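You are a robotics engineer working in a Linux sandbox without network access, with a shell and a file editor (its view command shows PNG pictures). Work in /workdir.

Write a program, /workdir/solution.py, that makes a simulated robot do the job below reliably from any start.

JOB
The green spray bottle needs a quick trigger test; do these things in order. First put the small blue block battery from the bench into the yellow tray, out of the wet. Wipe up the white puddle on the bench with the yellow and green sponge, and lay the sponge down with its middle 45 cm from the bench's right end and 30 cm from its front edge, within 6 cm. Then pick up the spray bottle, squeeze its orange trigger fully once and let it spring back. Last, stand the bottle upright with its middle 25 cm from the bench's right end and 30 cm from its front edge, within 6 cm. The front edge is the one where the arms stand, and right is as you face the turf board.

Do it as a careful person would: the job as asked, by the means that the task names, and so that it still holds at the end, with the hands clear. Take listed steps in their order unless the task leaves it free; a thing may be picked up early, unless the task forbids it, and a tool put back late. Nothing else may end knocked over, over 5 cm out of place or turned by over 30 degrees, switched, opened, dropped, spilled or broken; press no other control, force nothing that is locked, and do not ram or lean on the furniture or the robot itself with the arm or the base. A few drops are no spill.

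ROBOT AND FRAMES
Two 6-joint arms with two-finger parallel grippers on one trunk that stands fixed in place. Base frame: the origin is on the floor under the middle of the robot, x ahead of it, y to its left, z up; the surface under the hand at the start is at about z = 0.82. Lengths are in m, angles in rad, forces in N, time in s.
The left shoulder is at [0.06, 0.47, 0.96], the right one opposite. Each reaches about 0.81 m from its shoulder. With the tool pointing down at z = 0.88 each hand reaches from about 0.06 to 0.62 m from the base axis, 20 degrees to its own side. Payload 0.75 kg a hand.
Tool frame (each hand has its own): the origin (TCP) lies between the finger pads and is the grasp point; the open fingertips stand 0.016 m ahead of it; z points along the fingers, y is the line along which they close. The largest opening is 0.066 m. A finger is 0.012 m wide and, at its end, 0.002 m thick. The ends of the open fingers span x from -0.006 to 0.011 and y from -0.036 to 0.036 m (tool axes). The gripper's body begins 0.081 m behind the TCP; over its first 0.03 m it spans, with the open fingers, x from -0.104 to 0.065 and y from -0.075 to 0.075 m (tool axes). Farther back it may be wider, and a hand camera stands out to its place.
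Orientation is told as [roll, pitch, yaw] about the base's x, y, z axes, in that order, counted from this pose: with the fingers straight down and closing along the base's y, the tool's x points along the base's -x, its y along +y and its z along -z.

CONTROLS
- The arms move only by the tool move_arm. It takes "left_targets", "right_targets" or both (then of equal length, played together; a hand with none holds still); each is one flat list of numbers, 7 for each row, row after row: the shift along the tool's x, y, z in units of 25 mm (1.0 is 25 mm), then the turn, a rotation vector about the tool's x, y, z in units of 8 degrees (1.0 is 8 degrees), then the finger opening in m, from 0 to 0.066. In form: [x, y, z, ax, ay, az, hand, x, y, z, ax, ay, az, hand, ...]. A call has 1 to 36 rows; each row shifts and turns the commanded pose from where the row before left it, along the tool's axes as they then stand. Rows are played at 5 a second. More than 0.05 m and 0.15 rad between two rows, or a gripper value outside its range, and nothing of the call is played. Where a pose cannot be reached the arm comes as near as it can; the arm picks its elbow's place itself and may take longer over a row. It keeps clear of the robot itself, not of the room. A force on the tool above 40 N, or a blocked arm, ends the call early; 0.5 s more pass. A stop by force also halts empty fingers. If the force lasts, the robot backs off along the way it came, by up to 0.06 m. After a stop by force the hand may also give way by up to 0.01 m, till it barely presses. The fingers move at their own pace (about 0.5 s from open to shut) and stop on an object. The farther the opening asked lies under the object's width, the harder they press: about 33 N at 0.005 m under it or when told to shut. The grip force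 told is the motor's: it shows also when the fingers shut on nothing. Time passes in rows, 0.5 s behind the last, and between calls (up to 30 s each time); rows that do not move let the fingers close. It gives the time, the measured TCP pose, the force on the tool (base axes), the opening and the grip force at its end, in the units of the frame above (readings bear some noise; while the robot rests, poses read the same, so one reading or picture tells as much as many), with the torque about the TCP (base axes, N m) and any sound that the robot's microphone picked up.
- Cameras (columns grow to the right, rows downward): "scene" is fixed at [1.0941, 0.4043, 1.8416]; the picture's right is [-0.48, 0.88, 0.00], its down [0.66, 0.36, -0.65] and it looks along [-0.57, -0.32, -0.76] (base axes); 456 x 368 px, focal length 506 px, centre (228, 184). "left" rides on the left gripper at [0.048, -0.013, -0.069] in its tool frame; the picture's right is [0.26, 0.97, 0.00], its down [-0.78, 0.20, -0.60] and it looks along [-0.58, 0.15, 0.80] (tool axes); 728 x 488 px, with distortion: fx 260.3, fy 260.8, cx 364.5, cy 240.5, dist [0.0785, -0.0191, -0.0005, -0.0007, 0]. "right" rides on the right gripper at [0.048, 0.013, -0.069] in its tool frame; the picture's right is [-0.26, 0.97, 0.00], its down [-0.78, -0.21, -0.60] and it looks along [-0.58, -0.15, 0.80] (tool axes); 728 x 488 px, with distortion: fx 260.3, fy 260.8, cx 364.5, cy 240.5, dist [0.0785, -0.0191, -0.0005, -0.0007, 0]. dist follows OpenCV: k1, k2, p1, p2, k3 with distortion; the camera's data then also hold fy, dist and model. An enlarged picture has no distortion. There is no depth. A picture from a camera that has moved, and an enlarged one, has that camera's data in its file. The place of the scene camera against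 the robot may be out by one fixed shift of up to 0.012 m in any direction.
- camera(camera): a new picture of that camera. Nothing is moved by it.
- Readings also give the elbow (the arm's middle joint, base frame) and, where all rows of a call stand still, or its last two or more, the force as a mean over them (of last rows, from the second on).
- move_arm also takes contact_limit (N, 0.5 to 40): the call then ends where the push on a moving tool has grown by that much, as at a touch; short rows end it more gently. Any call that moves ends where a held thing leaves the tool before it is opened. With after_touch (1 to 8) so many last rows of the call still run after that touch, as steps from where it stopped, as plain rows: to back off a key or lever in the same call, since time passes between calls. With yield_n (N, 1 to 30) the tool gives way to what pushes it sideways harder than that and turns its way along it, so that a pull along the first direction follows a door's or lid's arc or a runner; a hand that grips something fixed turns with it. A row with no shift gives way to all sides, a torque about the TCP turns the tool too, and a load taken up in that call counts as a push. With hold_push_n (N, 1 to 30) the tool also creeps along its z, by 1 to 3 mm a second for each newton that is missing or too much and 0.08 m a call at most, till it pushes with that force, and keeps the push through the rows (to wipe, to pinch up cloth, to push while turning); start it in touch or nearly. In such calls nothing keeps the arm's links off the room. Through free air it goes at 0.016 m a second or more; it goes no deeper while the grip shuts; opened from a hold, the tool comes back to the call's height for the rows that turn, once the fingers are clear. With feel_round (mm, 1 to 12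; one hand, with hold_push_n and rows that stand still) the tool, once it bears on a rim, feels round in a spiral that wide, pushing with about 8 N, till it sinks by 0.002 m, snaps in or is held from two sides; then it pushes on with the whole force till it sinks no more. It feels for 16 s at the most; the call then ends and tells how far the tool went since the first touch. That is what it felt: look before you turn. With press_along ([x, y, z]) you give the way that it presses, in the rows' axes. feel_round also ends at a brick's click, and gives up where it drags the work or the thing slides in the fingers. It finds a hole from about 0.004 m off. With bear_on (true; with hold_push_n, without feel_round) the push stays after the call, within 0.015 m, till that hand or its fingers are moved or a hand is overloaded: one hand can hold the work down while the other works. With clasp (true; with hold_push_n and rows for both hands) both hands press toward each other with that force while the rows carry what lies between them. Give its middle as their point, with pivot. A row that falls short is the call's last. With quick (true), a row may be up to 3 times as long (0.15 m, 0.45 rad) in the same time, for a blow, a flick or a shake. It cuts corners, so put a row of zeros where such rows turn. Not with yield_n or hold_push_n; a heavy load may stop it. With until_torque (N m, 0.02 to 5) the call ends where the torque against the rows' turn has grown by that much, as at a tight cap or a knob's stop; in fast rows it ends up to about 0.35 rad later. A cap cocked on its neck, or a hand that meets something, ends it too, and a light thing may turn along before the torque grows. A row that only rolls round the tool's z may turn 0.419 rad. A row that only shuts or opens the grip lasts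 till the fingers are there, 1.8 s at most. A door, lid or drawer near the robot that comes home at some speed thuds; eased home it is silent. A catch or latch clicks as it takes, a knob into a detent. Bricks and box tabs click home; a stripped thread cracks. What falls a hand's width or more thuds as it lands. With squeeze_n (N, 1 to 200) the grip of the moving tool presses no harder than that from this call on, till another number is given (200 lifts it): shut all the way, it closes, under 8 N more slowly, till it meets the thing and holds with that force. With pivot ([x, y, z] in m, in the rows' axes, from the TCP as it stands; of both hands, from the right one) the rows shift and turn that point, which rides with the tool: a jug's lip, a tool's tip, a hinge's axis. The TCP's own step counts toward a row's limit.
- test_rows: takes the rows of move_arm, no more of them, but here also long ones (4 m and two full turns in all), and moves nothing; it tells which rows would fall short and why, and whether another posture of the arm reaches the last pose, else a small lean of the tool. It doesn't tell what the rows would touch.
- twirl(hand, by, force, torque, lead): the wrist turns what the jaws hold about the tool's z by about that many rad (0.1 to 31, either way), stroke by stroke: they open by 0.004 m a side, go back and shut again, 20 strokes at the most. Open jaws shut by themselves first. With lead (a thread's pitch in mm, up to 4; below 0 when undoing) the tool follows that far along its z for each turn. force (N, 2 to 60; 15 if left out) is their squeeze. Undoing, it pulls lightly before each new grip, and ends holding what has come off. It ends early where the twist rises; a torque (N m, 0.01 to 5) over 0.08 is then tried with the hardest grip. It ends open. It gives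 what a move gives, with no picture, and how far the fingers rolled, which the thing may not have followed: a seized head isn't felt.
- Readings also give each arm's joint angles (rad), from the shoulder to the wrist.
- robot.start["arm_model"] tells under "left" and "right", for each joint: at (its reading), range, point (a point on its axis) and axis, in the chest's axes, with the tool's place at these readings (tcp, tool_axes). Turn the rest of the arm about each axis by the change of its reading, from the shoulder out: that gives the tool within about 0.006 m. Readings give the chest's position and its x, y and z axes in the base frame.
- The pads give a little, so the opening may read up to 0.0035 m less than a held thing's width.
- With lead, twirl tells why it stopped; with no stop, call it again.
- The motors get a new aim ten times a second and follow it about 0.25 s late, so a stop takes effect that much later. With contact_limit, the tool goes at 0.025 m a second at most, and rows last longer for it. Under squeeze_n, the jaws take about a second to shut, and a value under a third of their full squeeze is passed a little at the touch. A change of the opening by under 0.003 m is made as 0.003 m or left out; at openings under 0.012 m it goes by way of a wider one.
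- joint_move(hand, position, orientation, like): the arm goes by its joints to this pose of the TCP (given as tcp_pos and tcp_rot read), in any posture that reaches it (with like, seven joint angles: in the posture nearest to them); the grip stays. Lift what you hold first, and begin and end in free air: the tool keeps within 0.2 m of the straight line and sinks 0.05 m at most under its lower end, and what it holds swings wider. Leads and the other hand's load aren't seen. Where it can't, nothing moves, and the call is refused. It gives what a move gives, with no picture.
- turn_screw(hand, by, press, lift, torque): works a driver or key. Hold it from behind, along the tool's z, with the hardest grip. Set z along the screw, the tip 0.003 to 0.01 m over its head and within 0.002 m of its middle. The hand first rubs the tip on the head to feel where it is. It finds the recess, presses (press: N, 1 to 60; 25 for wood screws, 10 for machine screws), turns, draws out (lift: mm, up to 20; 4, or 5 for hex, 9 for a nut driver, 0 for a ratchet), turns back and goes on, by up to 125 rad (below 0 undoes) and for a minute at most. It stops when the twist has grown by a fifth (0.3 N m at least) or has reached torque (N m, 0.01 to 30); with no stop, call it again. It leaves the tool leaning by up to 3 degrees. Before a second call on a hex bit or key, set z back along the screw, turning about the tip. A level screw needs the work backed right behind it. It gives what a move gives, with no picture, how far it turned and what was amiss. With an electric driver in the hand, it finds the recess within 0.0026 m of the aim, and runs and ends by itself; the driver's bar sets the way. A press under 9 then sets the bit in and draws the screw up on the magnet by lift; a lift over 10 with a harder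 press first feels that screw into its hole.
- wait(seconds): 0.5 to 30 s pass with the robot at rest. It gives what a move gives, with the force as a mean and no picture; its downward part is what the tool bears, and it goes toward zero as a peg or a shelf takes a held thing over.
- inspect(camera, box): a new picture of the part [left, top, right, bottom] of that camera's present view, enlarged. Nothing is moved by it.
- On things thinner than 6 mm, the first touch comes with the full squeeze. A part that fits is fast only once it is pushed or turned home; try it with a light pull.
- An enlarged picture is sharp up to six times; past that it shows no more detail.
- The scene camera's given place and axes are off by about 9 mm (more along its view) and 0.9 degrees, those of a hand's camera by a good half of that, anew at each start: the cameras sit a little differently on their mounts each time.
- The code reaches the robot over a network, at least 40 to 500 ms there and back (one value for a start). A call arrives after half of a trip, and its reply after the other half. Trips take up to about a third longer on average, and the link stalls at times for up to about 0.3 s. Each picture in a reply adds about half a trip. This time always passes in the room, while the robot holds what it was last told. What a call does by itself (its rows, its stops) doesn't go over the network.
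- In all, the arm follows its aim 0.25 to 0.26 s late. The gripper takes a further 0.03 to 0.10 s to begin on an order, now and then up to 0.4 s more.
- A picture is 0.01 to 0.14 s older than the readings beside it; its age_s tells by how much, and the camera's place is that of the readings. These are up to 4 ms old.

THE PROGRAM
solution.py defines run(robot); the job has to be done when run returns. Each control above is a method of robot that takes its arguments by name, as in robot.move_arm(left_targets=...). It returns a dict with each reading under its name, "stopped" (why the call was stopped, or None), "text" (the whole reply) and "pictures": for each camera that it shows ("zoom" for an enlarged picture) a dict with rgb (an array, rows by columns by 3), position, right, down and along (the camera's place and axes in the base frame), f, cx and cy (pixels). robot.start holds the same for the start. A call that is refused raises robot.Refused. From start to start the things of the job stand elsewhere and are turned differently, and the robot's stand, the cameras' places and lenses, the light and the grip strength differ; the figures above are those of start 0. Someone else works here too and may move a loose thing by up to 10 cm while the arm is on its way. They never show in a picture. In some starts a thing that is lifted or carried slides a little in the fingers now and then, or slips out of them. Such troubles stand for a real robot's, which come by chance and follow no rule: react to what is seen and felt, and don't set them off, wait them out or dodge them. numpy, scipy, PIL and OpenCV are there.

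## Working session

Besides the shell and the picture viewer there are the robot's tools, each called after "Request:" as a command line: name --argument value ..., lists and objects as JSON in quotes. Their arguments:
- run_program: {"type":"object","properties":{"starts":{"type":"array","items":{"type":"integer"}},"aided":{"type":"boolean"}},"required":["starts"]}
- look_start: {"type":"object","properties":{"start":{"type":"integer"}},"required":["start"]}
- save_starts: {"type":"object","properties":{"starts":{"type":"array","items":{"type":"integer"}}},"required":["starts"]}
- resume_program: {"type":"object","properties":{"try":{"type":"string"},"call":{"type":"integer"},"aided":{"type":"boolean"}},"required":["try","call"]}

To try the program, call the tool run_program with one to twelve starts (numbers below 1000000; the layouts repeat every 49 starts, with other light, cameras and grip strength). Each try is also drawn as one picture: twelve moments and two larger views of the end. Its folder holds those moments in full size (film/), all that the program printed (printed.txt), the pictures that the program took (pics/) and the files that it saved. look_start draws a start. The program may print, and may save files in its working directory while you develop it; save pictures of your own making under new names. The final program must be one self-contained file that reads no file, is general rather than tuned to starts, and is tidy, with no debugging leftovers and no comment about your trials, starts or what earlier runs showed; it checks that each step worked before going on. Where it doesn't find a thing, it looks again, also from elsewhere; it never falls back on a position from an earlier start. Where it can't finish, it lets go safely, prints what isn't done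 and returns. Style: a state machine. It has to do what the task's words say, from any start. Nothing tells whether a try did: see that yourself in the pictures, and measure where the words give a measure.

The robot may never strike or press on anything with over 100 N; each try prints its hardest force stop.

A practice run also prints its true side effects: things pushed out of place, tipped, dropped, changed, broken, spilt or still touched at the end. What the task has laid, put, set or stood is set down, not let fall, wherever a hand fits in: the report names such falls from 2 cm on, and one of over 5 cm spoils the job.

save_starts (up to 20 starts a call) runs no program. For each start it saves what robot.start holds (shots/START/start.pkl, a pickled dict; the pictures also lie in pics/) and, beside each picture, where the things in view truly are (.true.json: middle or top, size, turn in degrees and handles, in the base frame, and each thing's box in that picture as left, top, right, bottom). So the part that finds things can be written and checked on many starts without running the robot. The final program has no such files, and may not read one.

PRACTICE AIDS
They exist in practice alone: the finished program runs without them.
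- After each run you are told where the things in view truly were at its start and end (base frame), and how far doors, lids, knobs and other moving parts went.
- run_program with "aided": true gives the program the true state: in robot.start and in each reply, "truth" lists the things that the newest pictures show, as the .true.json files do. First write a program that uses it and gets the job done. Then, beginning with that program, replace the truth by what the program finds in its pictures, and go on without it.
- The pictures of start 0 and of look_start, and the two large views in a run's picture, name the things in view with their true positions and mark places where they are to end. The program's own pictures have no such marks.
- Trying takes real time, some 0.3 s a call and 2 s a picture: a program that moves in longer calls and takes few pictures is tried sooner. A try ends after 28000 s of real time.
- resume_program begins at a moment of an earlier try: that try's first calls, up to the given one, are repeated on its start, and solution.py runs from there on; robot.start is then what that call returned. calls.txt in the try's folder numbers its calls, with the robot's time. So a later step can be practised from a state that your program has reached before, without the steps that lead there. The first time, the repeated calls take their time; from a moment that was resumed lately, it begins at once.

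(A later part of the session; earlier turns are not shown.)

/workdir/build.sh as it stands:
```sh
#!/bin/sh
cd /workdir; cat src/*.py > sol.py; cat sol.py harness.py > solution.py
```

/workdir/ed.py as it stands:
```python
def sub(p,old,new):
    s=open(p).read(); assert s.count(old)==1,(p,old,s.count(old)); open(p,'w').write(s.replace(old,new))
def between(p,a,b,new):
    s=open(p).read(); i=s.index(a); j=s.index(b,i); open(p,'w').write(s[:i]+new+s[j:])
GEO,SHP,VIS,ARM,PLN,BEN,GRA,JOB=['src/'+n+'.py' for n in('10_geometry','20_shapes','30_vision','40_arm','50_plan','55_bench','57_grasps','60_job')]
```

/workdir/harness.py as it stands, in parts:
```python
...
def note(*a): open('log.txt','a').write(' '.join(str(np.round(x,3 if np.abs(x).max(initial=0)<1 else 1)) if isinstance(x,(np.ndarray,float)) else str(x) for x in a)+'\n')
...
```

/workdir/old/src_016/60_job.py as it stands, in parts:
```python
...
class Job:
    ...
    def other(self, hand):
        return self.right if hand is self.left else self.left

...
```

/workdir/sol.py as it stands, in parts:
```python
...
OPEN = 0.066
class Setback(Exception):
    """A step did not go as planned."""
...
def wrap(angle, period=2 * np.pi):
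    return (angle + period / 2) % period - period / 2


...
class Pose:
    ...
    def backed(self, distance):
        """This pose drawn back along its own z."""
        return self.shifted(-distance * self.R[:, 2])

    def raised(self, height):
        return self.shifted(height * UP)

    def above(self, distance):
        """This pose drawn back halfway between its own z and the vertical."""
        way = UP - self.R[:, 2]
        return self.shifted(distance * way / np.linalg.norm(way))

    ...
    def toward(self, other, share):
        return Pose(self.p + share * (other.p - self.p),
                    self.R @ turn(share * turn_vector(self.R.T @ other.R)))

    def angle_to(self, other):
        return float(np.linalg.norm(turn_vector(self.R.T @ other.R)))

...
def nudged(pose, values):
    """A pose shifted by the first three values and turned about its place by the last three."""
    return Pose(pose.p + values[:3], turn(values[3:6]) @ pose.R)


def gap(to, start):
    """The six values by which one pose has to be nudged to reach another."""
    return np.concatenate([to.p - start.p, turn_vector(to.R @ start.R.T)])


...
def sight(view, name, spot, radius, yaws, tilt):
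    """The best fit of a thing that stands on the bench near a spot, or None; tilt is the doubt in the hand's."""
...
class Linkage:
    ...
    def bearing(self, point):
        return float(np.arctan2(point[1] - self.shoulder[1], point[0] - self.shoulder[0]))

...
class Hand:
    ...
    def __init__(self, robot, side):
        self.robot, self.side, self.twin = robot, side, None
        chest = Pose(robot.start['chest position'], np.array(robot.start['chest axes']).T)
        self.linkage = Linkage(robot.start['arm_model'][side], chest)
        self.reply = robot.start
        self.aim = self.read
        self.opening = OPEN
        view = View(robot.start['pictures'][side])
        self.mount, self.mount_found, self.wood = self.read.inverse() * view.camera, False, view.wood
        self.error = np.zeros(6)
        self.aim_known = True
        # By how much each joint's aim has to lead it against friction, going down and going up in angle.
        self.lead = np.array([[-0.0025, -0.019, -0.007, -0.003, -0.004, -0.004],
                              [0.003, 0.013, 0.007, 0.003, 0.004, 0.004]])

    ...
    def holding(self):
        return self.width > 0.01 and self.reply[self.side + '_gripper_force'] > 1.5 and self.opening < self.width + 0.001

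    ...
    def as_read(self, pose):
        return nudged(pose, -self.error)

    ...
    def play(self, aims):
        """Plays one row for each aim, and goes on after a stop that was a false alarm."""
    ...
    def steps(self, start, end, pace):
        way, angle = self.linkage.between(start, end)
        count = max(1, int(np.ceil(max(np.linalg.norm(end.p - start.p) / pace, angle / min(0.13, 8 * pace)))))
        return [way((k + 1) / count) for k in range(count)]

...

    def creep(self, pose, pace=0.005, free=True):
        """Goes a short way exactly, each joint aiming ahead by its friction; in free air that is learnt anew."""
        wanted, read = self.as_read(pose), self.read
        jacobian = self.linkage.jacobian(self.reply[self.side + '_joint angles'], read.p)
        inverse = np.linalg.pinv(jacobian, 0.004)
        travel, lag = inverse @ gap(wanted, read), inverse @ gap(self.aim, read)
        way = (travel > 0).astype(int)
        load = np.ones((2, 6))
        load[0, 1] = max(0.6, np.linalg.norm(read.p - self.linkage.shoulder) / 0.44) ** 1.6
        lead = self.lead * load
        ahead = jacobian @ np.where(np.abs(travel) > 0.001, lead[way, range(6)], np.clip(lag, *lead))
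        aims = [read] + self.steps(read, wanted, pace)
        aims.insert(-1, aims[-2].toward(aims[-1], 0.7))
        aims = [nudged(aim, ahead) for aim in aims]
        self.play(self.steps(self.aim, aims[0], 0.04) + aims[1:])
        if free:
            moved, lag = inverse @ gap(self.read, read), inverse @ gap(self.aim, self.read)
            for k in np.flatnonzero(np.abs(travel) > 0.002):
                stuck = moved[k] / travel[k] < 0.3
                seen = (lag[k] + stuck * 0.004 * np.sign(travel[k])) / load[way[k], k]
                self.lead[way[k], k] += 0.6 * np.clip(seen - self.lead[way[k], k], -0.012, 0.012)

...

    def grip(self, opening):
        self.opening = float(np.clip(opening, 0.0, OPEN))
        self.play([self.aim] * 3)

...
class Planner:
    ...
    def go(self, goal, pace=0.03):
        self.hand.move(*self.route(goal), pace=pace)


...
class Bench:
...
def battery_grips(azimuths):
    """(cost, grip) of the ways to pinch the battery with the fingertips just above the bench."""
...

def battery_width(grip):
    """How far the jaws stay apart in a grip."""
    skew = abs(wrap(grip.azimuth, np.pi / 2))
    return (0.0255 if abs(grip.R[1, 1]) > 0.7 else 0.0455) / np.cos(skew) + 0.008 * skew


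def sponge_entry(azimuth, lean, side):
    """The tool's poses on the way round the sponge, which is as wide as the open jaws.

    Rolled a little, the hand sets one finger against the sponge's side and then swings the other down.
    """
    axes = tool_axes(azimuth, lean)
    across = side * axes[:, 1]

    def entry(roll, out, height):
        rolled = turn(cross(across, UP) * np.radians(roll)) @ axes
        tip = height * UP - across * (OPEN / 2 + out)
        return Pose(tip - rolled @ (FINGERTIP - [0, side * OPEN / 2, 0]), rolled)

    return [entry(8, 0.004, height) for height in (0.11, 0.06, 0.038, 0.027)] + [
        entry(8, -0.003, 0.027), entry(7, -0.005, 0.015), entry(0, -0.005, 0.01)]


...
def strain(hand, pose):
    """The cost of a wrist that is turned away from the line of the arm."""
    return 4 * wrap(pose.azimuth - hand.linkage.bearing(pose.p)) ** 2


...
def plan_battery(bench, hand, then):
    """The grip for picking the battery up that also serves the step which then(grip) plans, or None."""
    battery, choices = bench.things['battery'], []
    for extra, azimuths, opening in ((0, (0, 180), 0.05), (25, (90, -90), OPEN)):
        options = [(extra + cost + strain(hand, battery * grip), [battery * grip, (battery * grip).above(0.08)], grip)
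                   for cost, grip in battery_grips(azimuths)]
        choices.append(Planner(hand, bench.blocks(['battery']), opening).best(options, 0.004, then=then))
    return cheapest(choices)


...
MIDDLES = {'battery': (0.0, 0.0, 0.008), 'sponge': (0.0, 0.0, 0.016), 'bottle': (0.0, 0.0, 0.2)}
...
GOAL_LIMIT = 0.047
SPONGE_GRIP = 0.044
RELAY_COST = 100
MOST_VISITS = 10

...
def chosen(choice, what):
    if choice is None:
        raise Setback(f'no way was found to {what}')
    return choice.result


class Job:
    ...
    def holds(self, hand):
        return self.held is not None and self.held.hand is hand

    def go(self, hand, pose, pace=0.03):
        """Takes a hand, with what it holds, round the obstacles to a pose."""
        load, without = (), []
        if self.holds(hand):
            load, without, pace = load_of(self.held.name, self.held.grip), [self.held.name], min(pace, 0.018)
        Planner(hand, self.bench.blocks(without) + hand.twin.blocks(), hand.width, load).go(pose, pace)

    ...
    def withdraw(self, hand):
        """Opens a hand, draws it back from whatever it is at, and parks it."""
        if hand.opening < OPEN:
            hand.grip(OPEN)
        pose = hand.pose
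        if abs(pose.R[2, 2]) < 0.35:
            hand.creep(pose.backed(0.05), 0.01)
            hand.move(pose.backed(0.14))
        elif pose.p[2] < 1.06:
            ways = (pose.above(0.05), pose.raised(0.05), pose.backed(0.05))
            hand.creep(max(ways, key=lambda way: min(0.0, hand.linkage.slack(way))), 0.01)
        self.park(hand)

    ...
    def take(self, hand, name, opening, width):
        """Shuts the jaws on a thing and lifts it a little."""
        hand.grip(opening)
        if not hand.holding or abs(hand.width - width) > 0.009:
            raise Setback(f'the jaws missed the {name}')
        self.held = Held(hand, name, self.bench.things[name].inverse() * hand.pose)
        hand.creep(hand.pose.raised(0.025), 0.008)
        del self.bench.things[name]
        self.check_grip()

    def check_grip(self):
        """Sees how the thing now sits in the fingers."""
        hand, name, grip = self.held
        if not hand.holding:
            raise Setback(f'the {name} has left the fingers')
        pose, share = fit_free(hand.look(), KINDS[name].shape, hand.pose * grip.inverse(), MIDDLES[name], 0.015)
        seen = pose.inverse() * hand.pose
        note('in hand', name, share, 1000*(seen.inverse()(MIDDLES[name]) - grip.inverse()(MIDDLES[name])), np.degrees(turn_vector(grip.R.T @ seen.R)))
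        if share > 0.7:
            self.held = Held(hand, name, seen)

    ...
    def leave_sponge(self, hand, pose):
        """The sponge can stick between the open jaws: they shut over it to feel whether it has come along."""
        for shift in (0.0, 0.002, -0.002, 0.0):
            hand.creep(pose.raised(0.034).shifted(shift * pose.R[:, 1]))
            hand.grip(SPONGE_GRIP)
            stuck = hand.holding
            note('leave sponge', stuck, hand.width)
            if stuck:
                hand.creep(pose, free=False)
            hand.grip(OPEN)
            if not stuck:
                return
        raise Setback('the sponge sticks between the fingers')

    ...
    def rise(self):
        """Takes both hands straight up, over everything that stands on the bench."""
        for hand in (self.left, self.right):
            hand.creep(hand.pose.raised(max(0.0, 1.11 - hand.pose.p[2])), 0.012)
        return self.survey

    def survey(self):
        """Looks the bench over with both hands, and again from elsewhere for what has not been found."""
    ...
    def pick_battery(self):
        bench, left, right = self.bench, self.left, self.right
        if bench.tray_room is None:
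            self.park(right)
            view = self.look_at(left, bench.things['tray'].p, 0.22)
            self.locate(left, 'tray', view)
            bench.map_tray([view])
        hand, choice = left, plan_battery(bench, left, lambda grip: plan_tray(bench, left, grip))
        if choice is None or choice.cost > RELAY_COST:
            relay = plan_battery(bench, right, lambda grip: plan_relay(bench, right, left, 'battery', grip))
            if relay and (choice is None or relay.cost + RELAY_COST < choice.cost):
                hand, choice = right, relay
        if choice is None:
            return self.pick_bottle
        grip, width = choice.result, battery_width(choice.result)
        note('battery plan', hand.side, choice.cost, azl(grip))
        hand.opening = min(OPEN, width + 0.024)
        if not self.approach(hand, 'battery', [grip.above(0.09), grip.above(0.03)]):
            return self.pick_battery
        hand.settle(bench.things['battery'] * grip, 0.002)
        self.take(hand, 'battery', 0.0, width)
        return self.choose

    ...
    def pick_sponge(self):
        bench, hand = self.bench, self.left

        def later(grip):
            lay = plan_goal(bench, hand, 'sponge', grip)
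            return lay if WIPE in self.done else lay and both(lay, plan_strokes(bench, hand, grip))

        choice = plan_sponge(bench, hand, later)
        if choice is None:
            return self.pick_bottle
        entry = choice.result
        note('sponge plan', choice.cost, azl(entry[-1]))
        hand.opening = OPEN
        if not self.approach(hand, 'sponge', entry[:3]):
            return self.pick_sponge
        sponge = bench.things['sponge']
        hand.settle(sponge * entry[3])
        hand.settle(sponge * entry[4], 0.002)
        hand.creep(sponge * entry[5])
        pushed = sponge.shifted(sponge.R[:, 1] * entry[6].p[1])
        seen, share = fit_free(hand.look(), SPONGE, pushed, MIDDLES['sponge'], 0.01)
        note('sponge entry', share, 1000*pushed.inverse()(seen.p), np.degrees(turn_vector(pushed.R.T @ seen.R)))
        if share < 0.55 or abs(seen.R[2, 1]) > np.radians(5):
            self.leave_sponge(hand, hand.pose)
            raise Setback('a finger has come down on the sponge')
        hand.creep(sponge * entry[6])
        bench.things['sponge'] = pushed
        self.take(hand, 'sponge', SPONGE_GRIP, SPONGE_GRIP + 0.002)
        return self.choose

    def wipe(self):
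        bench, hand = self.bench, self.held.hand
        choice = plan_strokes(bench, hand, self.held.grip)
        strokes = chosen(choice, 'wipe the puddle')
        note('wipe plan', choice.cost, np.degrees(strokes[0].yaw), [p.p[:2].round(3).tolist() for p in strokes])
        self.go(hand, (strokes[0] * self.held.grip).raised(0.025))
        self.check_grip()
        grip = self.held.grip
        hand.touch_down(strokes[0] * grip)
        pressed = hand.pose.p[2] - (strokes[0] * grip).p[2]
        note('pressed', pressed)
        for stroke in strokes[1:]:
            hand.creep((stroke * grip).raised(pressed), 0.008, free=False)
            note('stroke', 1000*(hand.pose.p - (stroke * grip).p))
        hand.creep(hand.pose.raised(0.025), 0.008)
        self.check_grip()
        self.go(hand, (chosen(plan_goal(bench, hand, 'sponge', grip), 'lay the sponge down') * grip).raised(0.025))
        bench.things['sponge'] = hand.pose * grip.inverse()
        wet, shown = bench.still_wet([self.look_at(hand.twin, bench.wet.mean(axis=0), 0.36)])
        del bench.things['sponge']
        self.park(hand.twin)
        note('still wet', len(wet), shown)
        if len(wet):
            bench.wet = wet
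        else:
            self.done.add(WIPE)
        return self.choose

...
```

```bash
cd /workdir; cp -r src old/src_019; cat > e1.py <<'E'
from ed import *
sub(ARM,"""        self.lead = np.array([[-0.0025, -0.019, -0.007, -0.003, -0.004, -0.004],
                              [0.003, 0.013, 0.007, 0.003, 0.004, 0.004]])""","""        self.lead = np.array([[-0.0025, -0.018, -0.011, -0.004, -0.006, -0.003],
                              [0.003, 0.015, 0.004, 0.003, 0.002, 0.003]])""")
sub(ARM," > 1.5 and self.opening < self.width + 0.001"," > 1.5")
between(ARM,"    def creep(self","    def grip(self",'''    def creep(self, pose, pace=0.005, floor=-np.inf):
        """Goes a short way exactly, each joint aiming ahead by its friction; above the floor that is learnt anew."""
        wanted, read = self.as_read(pose), self.read
        jacobian = self.linkage.jacobian(self.reply[self.side + '_joint angles'], read.p)
        inverse = np.linalg.pinv(jacobian, 0.004)
        travel, lag = inverse @ gap(wanted, read), inverse @ gap(self.aim, read)
        way = (travel > 0).astype(int)
        lead = self.lead.copy()
        lead[:, 1] -= 0.15 * max(0.0, np.linalg.norm((read.p - self.linkage.shoulder)[:2]) - 0.3) ** 2
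        ahead = jacobian @ np.where(np.abs(travel) > 0.001, lead[way, range(6)], np.clip(lag, *lead))
        aims = [read] + self.steps(read, wanted, pace)
        aims.insert(-1, aims[-2].toward(aims[-1], 0.7))
        aims = [nudged(aim, ahead) for aim in aims]
        self.play(self.steps(self.aim, aims[0], 0.04) + aims[1:])
        if self.pose.p[2] > floor:
            moved, lag = inverse @ gap(self.read, read), inverse @ gap(self.aim, self.read)
            for k in np.flatnonzero(np.abs(travel) > 0.002):
                stuck = moved[k] / travel[k] < 0.3
                miss = np.clip(lag[k] + stuck * 0.004 * np.sign(travel[k]) - lead[way[k], k], -0.016, 0.016)
                self.lead[:, k] += miss * np.where(np.arange(2) == way[k], 0.55, 0.0 if stuck else 0.25)

    def settle(self, pose, tolerance=0.0013, pace=0.005, floor=-np.inf):
        for _ in range(3):
            self.creep(pose, pace, floor)
            if np.abs(self.pose.p - pose.p).max() < tolerance:
                break

    def touch_down(self, pose):
        """Lowers what is held onto what lies under it, expected at pose, till the hand no longer follows its aim."""
        self.settle(pose.raised(0.015), 0.003, 0.008, pose.p[2] + 0.009)
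        self.creep(pose.raised(0.006), 0.004, np.inf)
        for height in np.arange(-0.001, -0.035, -0.007):
            before = self.pose.p[2]
            self.creep(pose.raised(height), 0.004, np.inf)
            if before - self.pose.p[2] < 0.004 and self.pose.p[2] - pose.p[2] - height > 0.004:
                self.play([self.aim.raised(0.005)])
                return
        raise Setback('nothing was felt under the hand')

    def rub(self, start, end, press):
        """Slides what is held along the bench, with the aim so far under it that the arm presses lightly."""
        count = int(np.linalg.norm(end.p - start.p) / 0.035) + 1
        for share in np.arange(1, count + 1) / count:
            self.creep(start.toward(end, share).raised(-press), 0.008, end.p[2] + 0.005)
            note('stroke', 1000*(self.pose.p - start.toward(end, share).p))

''')
sub(JOB,"hand.creep(pose, free=False)","hand.creep(pose, floor=np.inf)")
between(JOB,"        pressed = hand.pose.p[2]","        hand.creep(hand.pose.raised(0.025), 0.008)\n        self.check_grip()\n        self.go(hand, (chosen(plan_goal",'''        level = min(0.003, hand.pose.p[2] - (strokes[0] * grip).p[2])
        note('pressed', hand.pose.p[2] - (strokes[0] * grip).p[2])
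        poses = [(stroke * grip).raised(level) for stroke in strokes]
        for start, end in zip(poses, poses[1:]):
            hand.rub(start, end, WIPE_PRESS)
''')
sub(JOB,"SPONGE_GRIP = 0.044\n","SPONGE_GRIP = 0.044\nWIPE_PRESS = 0.005\n")
sub(JOB,"""        if hand.opening < OPEN:
            hand.grip(OPEN)
        pose = hand.pose
""","""        if hand.opening < OPEN:
            hand.grip(OPEN)
        if 'sponge' in self.bench.things and np.linalg.norm(hand.pose.p - self.bench.things['sponge'].p) < 0.055:
            self.leave_sponge(hand, hand.pose)
        pose = hand.pose
""")
sub(JOB,"""            self.leave_sponge(hand, hand.pose)
            raise Setback('a finger""","""            raise Setback('a finger""")
sub(JOB,"""        if share > 0.7:
            self.held""","""        slid = np.linalg.norm(seen.inverse()(MIDDLES[name]) - grip.inverse()(MIDDLES[name])) > 0.007 or seen.angle_to(grip) > 0.15
        if share > (0.45 if slid else 0.7):
            self.held""")
E
python3 e1.py; grep -h "^in hand" runs/019*/log.txt runs/016*/log.txt | grep -v sponge | cut -c1-100 | awk '{print}' | head -70; for s in 7 13 14; do grep -B8 -m1 "SETBACK.*sponge is not" runs/019_start$s/log.txt | cut -c1-150; done
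```

```text
in hand battery 0.94 [ 0.4 -1.9 -1.6] [ 0.846 -0.17  -0.325]
in hand battery 0.797 [1.2 0.2 2.3] [-1.9  0.6 -5.8]
in hand bottle 0.562 [ 0.459  0.095 -0.567] [-0.036 -0.787  0.269]
in hand bottle 0.596 [ 3.1 -0.5  2.2] [ 0.  -4.8 -0.6]
in hand bottle 0.642 [ 0.321 -0.676 -0.391] [-1.8 -5.4  0.3]
in hand battery 0.897 [ 1.1  3.7 -4.9] [-2.9 -1.6 -9.5]
in hand battery 0.912 [ 0.22  -0.298 -0.417] [-0.7 -0.1 -1.2]
in hand battery 0.779 [-1.5 -2.6 -0.6] [-1.  -0.5  1.2]
in hand battery 0.927 [1.1 0.1 1.2] [-0.1  4.3 -0.7]
in hand bottle 0.81 [3.7 0.5 5.9] [ 0.08  -0.023 -0.191]
in hand bottle 0.835 [-0.228 -0.207  0.704] [-0.008  0.608 -0.063]
in hand battery 0.95 [-0.7 -1.5 -1.6] [-1.1 -0.3 -0.4]
in hand battery 0.951 [-0.182  0.129  0.694] [-0.2  1.1 -0.3]
in hand battery 0.811 [ 0.5 -1.1 -0.4] [ 1.3  0.7 -0.5]
in hand battery 0.758 [-0.408  0.147  0.539] [ 0.1 -2.8  0.6]
in hand battery 0.784 [-0.8 -0.5 -1.2] [-0.4  1.1 -0.5]
in hand battery 0.66 [-0.401 -0.091  0.905] [-0.603  0.74  -0.197]
in hand battery 0.991 [-1.2  0.1  0.6] [ 1.6  1.5 -0. ]
in hand battery 0.991 [ 0.065 -0.255 -0.279] [-0.167  0.137 -0.47 ]
in hand battery 0.872 [-1.7 -1.8 -2.4] [ 4.3 -0.3 10.6]
in hand battery 0.885 [ 0.1  1.1 -0.1] [5.1 0.  2.2]
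in hand battery 0.848 [-0.   5.  -4.3] [-0.3 -1.8 -6.6]
in hand battery 0.81 [-0.283 -0.74   0.699] [-2.   0.  -2.1]
in hand battery 0.989 [-0.6 -1.  -1.2] [-0.811 -0.588 -0.684]
in hand battery 0.876 [ 0.038 -0.011 -0.049] [-0.055 -0.237  0.038]
in hand bottle 0.805 [-0.073  0.392 -0.018] [-0.093 -0.042  0.092]
in hand bottle 0.696 [0.036 0.013 0.067] [ 0.026  0.082 -0.173]
in hand bottle 0.795 [-0.137 -0.021  0.144] [ 0.3 -2.2 -0.2]
in hand battery 0.173 [-13.3  -0.2  -9.9] [ 0.326 -0.107 -0.291]
in hand battery 0.802 [-0.788 -0.168 -0.946] [ 0.259  0.061 -0.482]
in hand battery 0.919 [ 1.8  1.  -3.2] [-2.6  0.2 -4.7]
in hand battery 0.929 [ 0.1 -1.1 -0.2] [-4.  -0.4 -1.5]
in hand bottle 0.769 [-0.085  0.668  0.447] [0.072 0.844 0.456]
in hand bottle 0.862 [ 0.05  -0.04  -0.011] [-0.039  0.111 -0.15 ]
in hand bottle 0.87 [ 0.003 -0.022 -0.253] [-0.267  0.736 -0.256]
in hand battery 0.914 [ 0.1 -0.5 -1.2] [-0.   2.1  0.6]
in hand battery 0.99 [-0.185  0.233  0.75 ] [0.843 0.396 0.522]
in hand battery 0.978 [-0.103 -0.731 -0.655] [-0.75   0.456 -0.63 ]
in hand battery 0.934 [ 0.9 -0.   2.9] [-0.1  2.1  0.5]
in hand battery 0.753 [ 0.4  0.7 -1.5] [-0.8 -0.5  1. ]
in hand battery 0.854 [ 0.941  0.232 -0.27 ] [ 1.1 -0.3 -0.2]
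in hand battery 0.853 [ 0.2 -1.2 -1.1] [-0.   3.9 -0.5]
in hand battery 0.917 [0.332 0.097 0.594] [-0.3 -3.7  0.2]
in hand bottle 0.867 [-0.075  0.265  0.251] [-0.247 -0.023  0.243]
in hand bottle 0.943 [ 0.  -0.4  1.3] [ 0.262  0.486 -0.167]
in hand bottle 0.948 [-0.019  0.142 -0.19 ] [-0.1  2.2  0.1]
in hand battery 1.0 [ 0.8  0.3 -1.9] [ 0.4 -1.1 -0.7]
in hand battery 0.89 [-0.4  0.5  1.2] [1.2 0.8 1.4]
in hand bottle 0.821 [-1.4  0.7  1. ] [-0.2  1.6  0.8]
in hand bottle 0.794 [-0.002  0.029 -0.022] [-0.204  0.259  0.137]
in hand bottle 0.831 [ 0.148  0.054 -0.419] [-0.4  1.2 -0.9]
in hand battery 0.989 [ 0.1 -1.6 -1.2] [-0.56  -0.328 -0.606]
in hand battery 0.989 [ 0.039 -0.166 -0.038] [-0.584 -0.188 -0.146]
in hand battery 0.976 [-0.76   0.13  -0.776] [-1.2 -0.5 -0.7]
in hand battery 0.988 [-0.005  0.024  0.12 ] [-0.101  0.69   0.015]
in hand battery 0.951 [ 0.419 -0.763 -0.863] [ 0.215 -0.562  0.318]
in hand battery 0.992 [ 0.054 -0.013  0.127] [-0.163  0.075 -0.088]
  #35 53.1 l 3  [0.5865, 0.3622, 0.8511] F [-0.4, -0.2, -0.3] w 0.035 0.1 
  #36 55.3 l 8  [0.5878, 0.3614, 0.9193] F [-0.9, 0.3, -9.1] w 0.035 0.0 
  #37 56.5 l 3  [0.5505, 0.3865, 0.9591] F [-8.3, 1.9, -5.6] w 0.066 0.0 
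  #38 camera {'camera': 'left'}
locate tray [0.593 0.373] moved [3.4 0.1] 0.044 score 11.0 err [0.1 2.7 2.7] [0.938 0.56  0.357]
sponge plan 13.9 az-0 ln40
  #39 60.2 l 10  [0.3668, 0.1928, 0.9448] F [10.2, -10.1, -3.3] w 0.066 0.1 
  #40 camera {'camera': 'left'}
SETBACK pick_sponge the sponge is not in sight
  #76 128.5 l 3  [0.5148, 0.2293, 0.8397] F [-5.2, 0.3, 5.9] w 0.035 0.1 
  #77 130.9 l 9  [0.5178, 0.2292, 0.9106] F [0.5, 0.7, -8.2] w 0.035 0.0 
  #78 133.7 l 10  [0.5032, 0.2463, 0.962] F [-18.2, 9.8, -3.9] w 0.066 0.1 
  #79 camera {'camera': 'left'}
locate tray [0.511 0.233] moved [6.  2.3] -0.311 score 10.2 err [-0.9  0.8  4.2] [-0.6 -0.4  1.8]
sponge plan 45.4 az180 ln40
  #80 139.1 l 14  [0.2894, 0.1292, 0.9426] F [11.2, -9.4, -1.4] w 0.066 0.1 
  #81 camera {'camera': 'left'}
SETBACK pick_sponge the sponge is not in sight
  #57 91.7 l 3  [0.5386, 0.2573, 0.8412] F [5.7, -1.2, -0.6] w 0.035 0.1 
  #58 93.9 l 8  [0.542, 0.2557, 0.9117] F [-2.3, 0.7, -8.3] w 0.035 0.0 
  #59 95.5 l 5  [0.5292, 0.2833, 0.9711] F [-21.5, 8.1, -5.5] w 0.066 0.1 
  #60 camera {'camera': 'left'}
locate tray [0.537 0.266] moved [0.6 1.3] 0.741 score 10.8 err [-1.  -0.3  3.6] [-1.8 -2.1 -0.9]
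sponge plan 42.3 az180 ln40
  #61 100.8 l 15  [0.314, 0.1382, 0.9455] F [11.0, -9.0, 0.8] w 0.066 0.1 
  #62 camera {'camera': 'left'}
SETBACK pick_sponge the sponge is not in sight
```

```bash
cd /workdir; cat > e2.py <<'E'
from ed import *
sub(GRA,"""    return [entry(8, 0.004, height) for height in (0.11, 0.06, 0.038, 0.027)] + [
        entry(8, -0.003, 0.027), entry(7, -0.005, 0.015), entry(0, -0.005, 0.01)]""","""    ways_in = ((0.06, 0.06), (0.046, 0.02), (0.038, 0.0), (0.027, 0.0))
    return [entry(8, 0.004, height).backed(back) for height, back in ways_in] + [
        entry(8, -0.003, 0.027), entry(7, -0.005, 0.015), entry(0, -0.005, 0.01)]""")
sub(GRA,"""def battery_width(grip):""","""def battery_stations(grip):
    \"\"\"The way in to a grip, with the battery in the camera's sight.\"\"\"
    return [grip.raised(0.025).backed(0.07), grip.above(0.03)]


def battery_width(grip):""")
sub(GRA,"""        options = [(extra + cost + strain(hand, battery * grip), [battery * grip, (battery * grip).above(0.08)], grip)
                   for cost, grip in battery_grips(azimuths)]""","""        options = [(extra + cost + strain(hand, battery * grip),
                    [battery * grip, battery * grip.raised(0.03), battery * battery_stations(grip)[0]], grip)
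                   for cost, grip in battery_grips(azimuths)]""")
sub(JOB,"[grip.above(0.09), grip.above(0.03)]","battery_stations(grip)")
sub(GRA,'''    """The cost of a wrist that is turned away from the line of the arm."""
    return 4 * wrap(pose.azimuth - hand.linkage.bearing(pose.p)) ** 2''','''    """The cost of a wrist that is turned away from the line of the arm, and of a pose like one that has failed."""
    repeats = sum(np.linalg.norm(pose.p - other.p) < 0.15 and np.trace(pose.R.T @ other.R) > 2.95 for other in hand.mishaps)
    return 4 * wrap(pose.azimuth - hand.linkage.bearing(pose.p)) ** 2 + 20 * repeats''')
sub(ARM,"        self.aim_known = True\n        # By","        self.aim_known = True\n        self.mishaps = []\n        # By")
sub(JOB,"""        for hand in (self.left, self.right):
            if not self.holds(hand):
                self.withdraw(hand)
        return self.put_by""","""        for hand in (self.left, self.right):
            hand.mishaps.append(hand.pose)
            if not self.holds(hand):
                self.withdraw(hand)
        return self.put_by""")
E
python3 e2.py; ./build.sh; cat t16.py | head -70
```

```text
from dev import *
from multiprocessing import Pool
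PUD=pickle.load(open('puddles.pkl','rb'))
class Fake:
    def __init__(s,i): s.start=start(i)
def azl(g): return f"az{np.degrees(g.azimuth):.0f}/{np.degrees(np.arccos(-g.R[2,2])):.0f}"
def setup(i):
    P,f,r=layout(i); b=Bench(); b.things=P
    if f is None: f,r={17:(.24,-.45),18:(.19,-.45),24:(.24,-.45),36:(.19,-.4),40:(.24,-.35)}[i]
    b.front,b.right=f,r
    b.wet=PUD[0][2]-PUD[0][2].mean(0)+[f+.14,r+.40,BENCH_Z]
    R=Fake(i); L,R=Hand(R,'left'),Hand(R,'right'); L.twin,R.twin=R,L
    return b,L,R
def tray_room(b,i):
    T=truth(i); g=b.things['tray'](TRAY_GRID); bl=[]
    for n,t in T.items():
        if n.startswith('barbed'):
            s=np.array(t['size'])/2; bl.append(block(Pose(t['centre'],turn_z(np.radians(t['yaw']))),-s*[1,.7,1],s*[1,.7,1]))
    taken=distance(g.reshape(-1,3),bl).reshape(g.shape[:2])<0 if bl else np.zeros(g.shape[:2],bool)
    b.tray_room=.002*cv2.distanceTransform((~taken).astype('u1'),cv2.DIST_L2,5)
def story(b,L,R):
    o=[]; T=b.things
    def aside():
        c=plan_bottle(b,R,lambda g:plan_aside(b,R,g),range(-24,25,8))
        if not c: o.append('ASIDE-NONE'); return False
        o.append(f'aside {c.cost:.0f} {azl(c.result)} s{R.linkage.stretch(T["bottle"]*c.result):.2f}'); T['bottle']=plan_aside(b,R,c.result).result; return True
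    for k in range(4):
        h,c=L,plan_battery(b,L,lambda g:plan_tray(b,L,g))
        if c is None or c.cost>RELAY_COST:
            r=plan_battery(b,R,lambda g:plan_relay(b,R,L,'battery',g))
            if r and (c is None or r.cost+RELAY_COST<c.cost): h,c=R,r
        if c is None:
            if not aside(): break
            continue
        o.append(f'bat{h.side[0].upper()} {c.cost:.0f} {azl(c.result)} s{h.linkage.stretch(T["battery"]*c.result):.2f}')
        if h is L: break
        T['battery']=plan_relay(b,R,L,'battery',c.result).result; o.append(str(T['battery'].p[:2].round(2)))
    else: o.append('BAT-FAIL')
    del T['battery']
    def later(g):
        l=plan_goal(b,L,'sponge',g); return l and both(l,plan_strokes(b,L,g))
    for k in range(2):
        c=plan_sponge(b,L,later)
        if c or not aside(): break
    if c:
        g=c.result[-1]; w=plan_strokes(b,L,g); l=plan_goal(b,L,'sponge',g); T['sponge']=l.result
        o.append(f'| sp {c.cost:.0f} {azl(g)} w{w.cost:.0f} s{max(L.linkage.stretch(p*g) for p in w.result):.2f} l{l.cost:.0f}')
    else: o.append('| SP-NONE')
    def serves(g):
        s=plan_goal(b,R,'bottle',g); return s and both(s,plan_squeeze(b,R,L,g))
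    for k in range(3):
        c=plan_bottle(b,R,serves)
        if c or not aside(): break
    o.append(f'| bot {c.cost:.0f} {azl(c.result)} s{R.linkage.stretch(T["bottle"]*c.result):.2f}' if c else '| BOT-NONE')
    return ' '.join(o)
def one(i):
    b,L,R=setup(i); tray_room(b,i); t0=time.process_time()
    return f'{i:2d} '+story(b,L,R)+f' {time.process_time()-t0:.0f}s'
if __name__=='__main__':
    with Pool(2) as p:
        for l in p.imap(one,[int(a) for a in sys.argv[1:]] or [i for i in ids() if i<49 or i==79]): print(l,flush=True)
```

```bash
cd /workdir; time timeout 560 python3 t16.py 2>&1 | cut -c1-200
```

```text
 0 batL 159 az-8/45 s0.94 | sp 30 az180/30 w19 s0.87 l0 | bot 8 az-0/30 s0.83 4s
 1 batL 68 az-156/20 s0.86 | sp 10 az180/30 w0 s0.82 l0 | bot 149 az180/20 s0.77 2s
 2 batL 89 az-0/30 s0.86 | sp 3 az180/30 w0 s0.82 l0 | bot 91 az-0/20 s0.81 1s
 3 batL 114 az90/40 s0.90 | sp 3 az180/30 w0 s0.69 l0 | bot 28 az-0/40 s0.63 1s
 4 batL 76 az180/25 s0.90 | sp 16 az180/40 w0 s0.83 l0 | bot 2 az-0/30 s0.59 2s
 5 batL 161 az-16/45 s0.93 | sp 10 az-0/30 w0 s0.77 l0 | bot 101 az180/20 s0.80 2s
 6 batL 133 az-0/45 s0.93 | sp 11 az180/30 w3 s0.85 l0 | bot 151 az180/20 s0.83 2s
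 7 batL 188 az180/50 s0.95 | sp 14 az180/40 w0 s0.81 l1 aside 50 az-0/0 s0.85 | bot 12 az-0/40 s0.63 2s
 8 batL 57 az-90/0 s0.82 | sp 3 az180/30 w0 s0.77 l0 | bot 6 az-0/30 s0.61 1s
 9 batL 52 az90/15 s0.84 | sp 10 az180/30 w0 s0.75 l0 aside 46 az-0/10 s0.84 | bot 3 az-0/40 s0.56 2s
10 batR 49 az180/40 s0.92 [0.34 0.12] batL 54 az90/25 s0.67 | sp 2 az180/30 w0 s0.82 l0 | bot 150 az180/20 s0.74 9s
11 batL 63 az8/30 s0.92 | sp 18 az180/30 w16 s0.88 l0 | bot 150 az180/20 s0.78 4s
12 batL 160 az-164/45 s0.89 | sp 21 az180/30 w9 s0.71 l0 | bot 3 az-0/30 s0.77 4s
13 aside 12 az-0/30 s0.81 batR 58 az-98/40 s0.90 [0.46 0.03] batL 59 az180/20 s0.87 | sp 42 az180/40 w0 s0.90 l28 | bot 0 az-0/30 s0.59 3s
14 batR 169 az66/50 s0.95 [0.46 0.03] batL 70 az-0/20 s0.87 | sp 42 az-0/40 w0 s0.90 l28 | bot 22 az-0/30 s0.79 3s
15 batL 45 az180/30 s0.81 | sp 5 az-0/30 w0 s0.82 l0 | bot 49 az-0/40 s0.89 4s
16 batL 36 az180/25 s0.90 | sp 8 az180/30 w0 s0.82 l0 | bot 6 az-0/30 s0.67 3s
17 batR 57 az-82/25 s0.90 [0.46 0.  ] batL 67 az180/20 s0.91 | sp 15 az180/40 w0 s0.83 l0 | bot 113 az180/20 s0.75 6s
18 batL 148 az-24/40 s0.92 | sp 25 az-0/30 w20 s0.85 l0 | bot 0 az-0/30 s0.61 5s
19 batL 95 az-8/40 s0.89 | sp 12 az-0/30 w0 s0.82 l0 | bot 11 az-0/30 s0.76 1s
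20 batR 68 az172/40 s0.90 [0.34 0.03] batL 17 az-0/25 s0.81 | sp 62 az-0/40 w0 s0.90 l28 | bot 25 az-0/30 s0.76 7s
21 batL 87 az180/30 s0.90 | sp 5 az180/30 w0 s0.80 l3 | bot 43 az-0/40 s0.80 2s
22 batL 75 az-0/30 s0.91 | sp 16 az-0/40 w0 s0.83 l0 | bot 58 az-0/20 s0.77 3s
23 batL 115 az-8/40 s0.93 | sp 12 az180/35 w4 s0.77 l0 aside 58 az-0/10 s0.87 | bot 3 az-0/40 s0.56 3s
24 batR 32 az-90/25 s0.89 [0.34 0.06] batL 70 az90/20 s0.79 | sp 15 az180/40 w0 s0.83 l0 | bot 6 az-0/30 s0.77 4s
25 batL 121 az-172/35 s0.90 | sp 6 az180/25 w0 s0.81 l3 | bot 7 az-0/30 s0.76 1s
26 batL 52 az172/40 s0.91 | sp 12 az180/25 w0 s0.78 l8 aside 64 az180/10 s0.81 | bot 3 az-0/40 s0.61 3s
27 batL 191 az-156/40 s0.95 | sp 9 az-0/30 w0 s0.82 l1 | bot 36 az-0/30 s0.85 1s
28 batL 46 az-0/35 s0.92 | sp 3 az180/30 w0 s0.77 l0 | bot 99 az180/20 s0.79 2s
29 batL 111 az-90/45 s0.94 | sp 26 az180/30 w19 s0.82 l0 | bot 150 az180/20 s0.86 4s
31 batL 192 az24/50 s0.93 | sp 21 az180/40 w0 s0.83 l0 | bot 28 az-0/30 s0.81 3s
32 batL 144 az-90/45 s0.92 | sp 8 az180/30 w0 s0.82 l0 | bot 151 az180/20 s0.80 2s
33 batL 102 az180/35 s0.92 | sp 13 az180/40 w0 s0.83 l0 | bot 0 az-0/30 s0.57 2s
34 batL 153 az16/45 s0.90 | sp 22 az180/30 w4 s0.81 l3 aside 176 az156/40 s0.92 | bot 46 az-0/40 s0.83 4s
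35 batR 110 az98/50 s0.89 [0.51 0.06] batL 63 az-0/30 s0.84 | sp 77 az180/35 w0 s0.90 l61 | bot 12 az-0/40 s0.76 4s
36 batL 61 az-90/30 s0.88 | sp 7 az180/30 w0 s0.77 l0 | bot 10 az-0/30 s0.70 1s
37 batR 191 az66/50 s0.96 [0.46 0.03] batL 60 az-0/20 s0.87 | sp 49 az180/40 w0 s0.90 l28 | bot 0 az-0/30 s0.50 3s
38 batL 34 az-0/40 s0.92 | sp 3 az180/30 w0 s0.82 l0 | bot 150 az180/20 s0.65 1s
39 batL 190 az-24/45 s0.94 | sp 78 az180/25 w0 s0.89 l74 aside 84 az180/20 s0.84 | bot 38 az-0/40 s0.86 2s
40 batL 56 az-90/35 s0.91 | sp 11 az180/30 w0 s0.75 l0 | bot 11 az-0/40 s0.80 1s
41 batL 75 az16/40 s0.93 | sp 19 az180/40 w4 s0.85 l1 | bot 16 az-0/40 s0.80 3s
42 batL 181 az-106/45 s0.94 | sp 37 az180/30 w8 s0.84 l16 | bot 87 az180/10 s0.83 5s
43 batL 111 az8/40 s0.91 | sp 9 az180/30 w0 s0.82 l0 | bot 18 az-0/30 s0.76 2s
44 batL 73 az-90/25 s0.89 | sp 14 az180/30 w0 s0.77 l0 | bot 16 az-0/30 s0.74 2s
45 batL 30 az-172/30 s0.91 | sp 22 az180/30 w18 s0.82 l0 | bot 150 az180/20 s0.83 4s
46 batL 83 az180/30 s0.87 | sp 18 az180/30 w15 s0.76 l0 aside 64 az-0/10 s0.88 | bot 3 az-0/40 s0.56 5s
47 batL 175 az180/40 s0.95 | sp 20 az180/40 w0 s0.81 l5 aside 55 az-8/40 s0.89 | bot 12 az-0/40 s0.63 2s
48 batL 70 az-90/30 s0.86 | sp 6 az180/25 w3 s0.79 l0 aside 86 az180/30 s0.85 | bot 12 az-0/40 s0.80 2s
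79 batL 68 az180/20 s0.91 | sp 15 az180/40 w0 s0.83 l0 | bot 0 az-0/30 s0.57 3s
real	1m15.706s
user	2m29.146s
sys	0m0.581s
```

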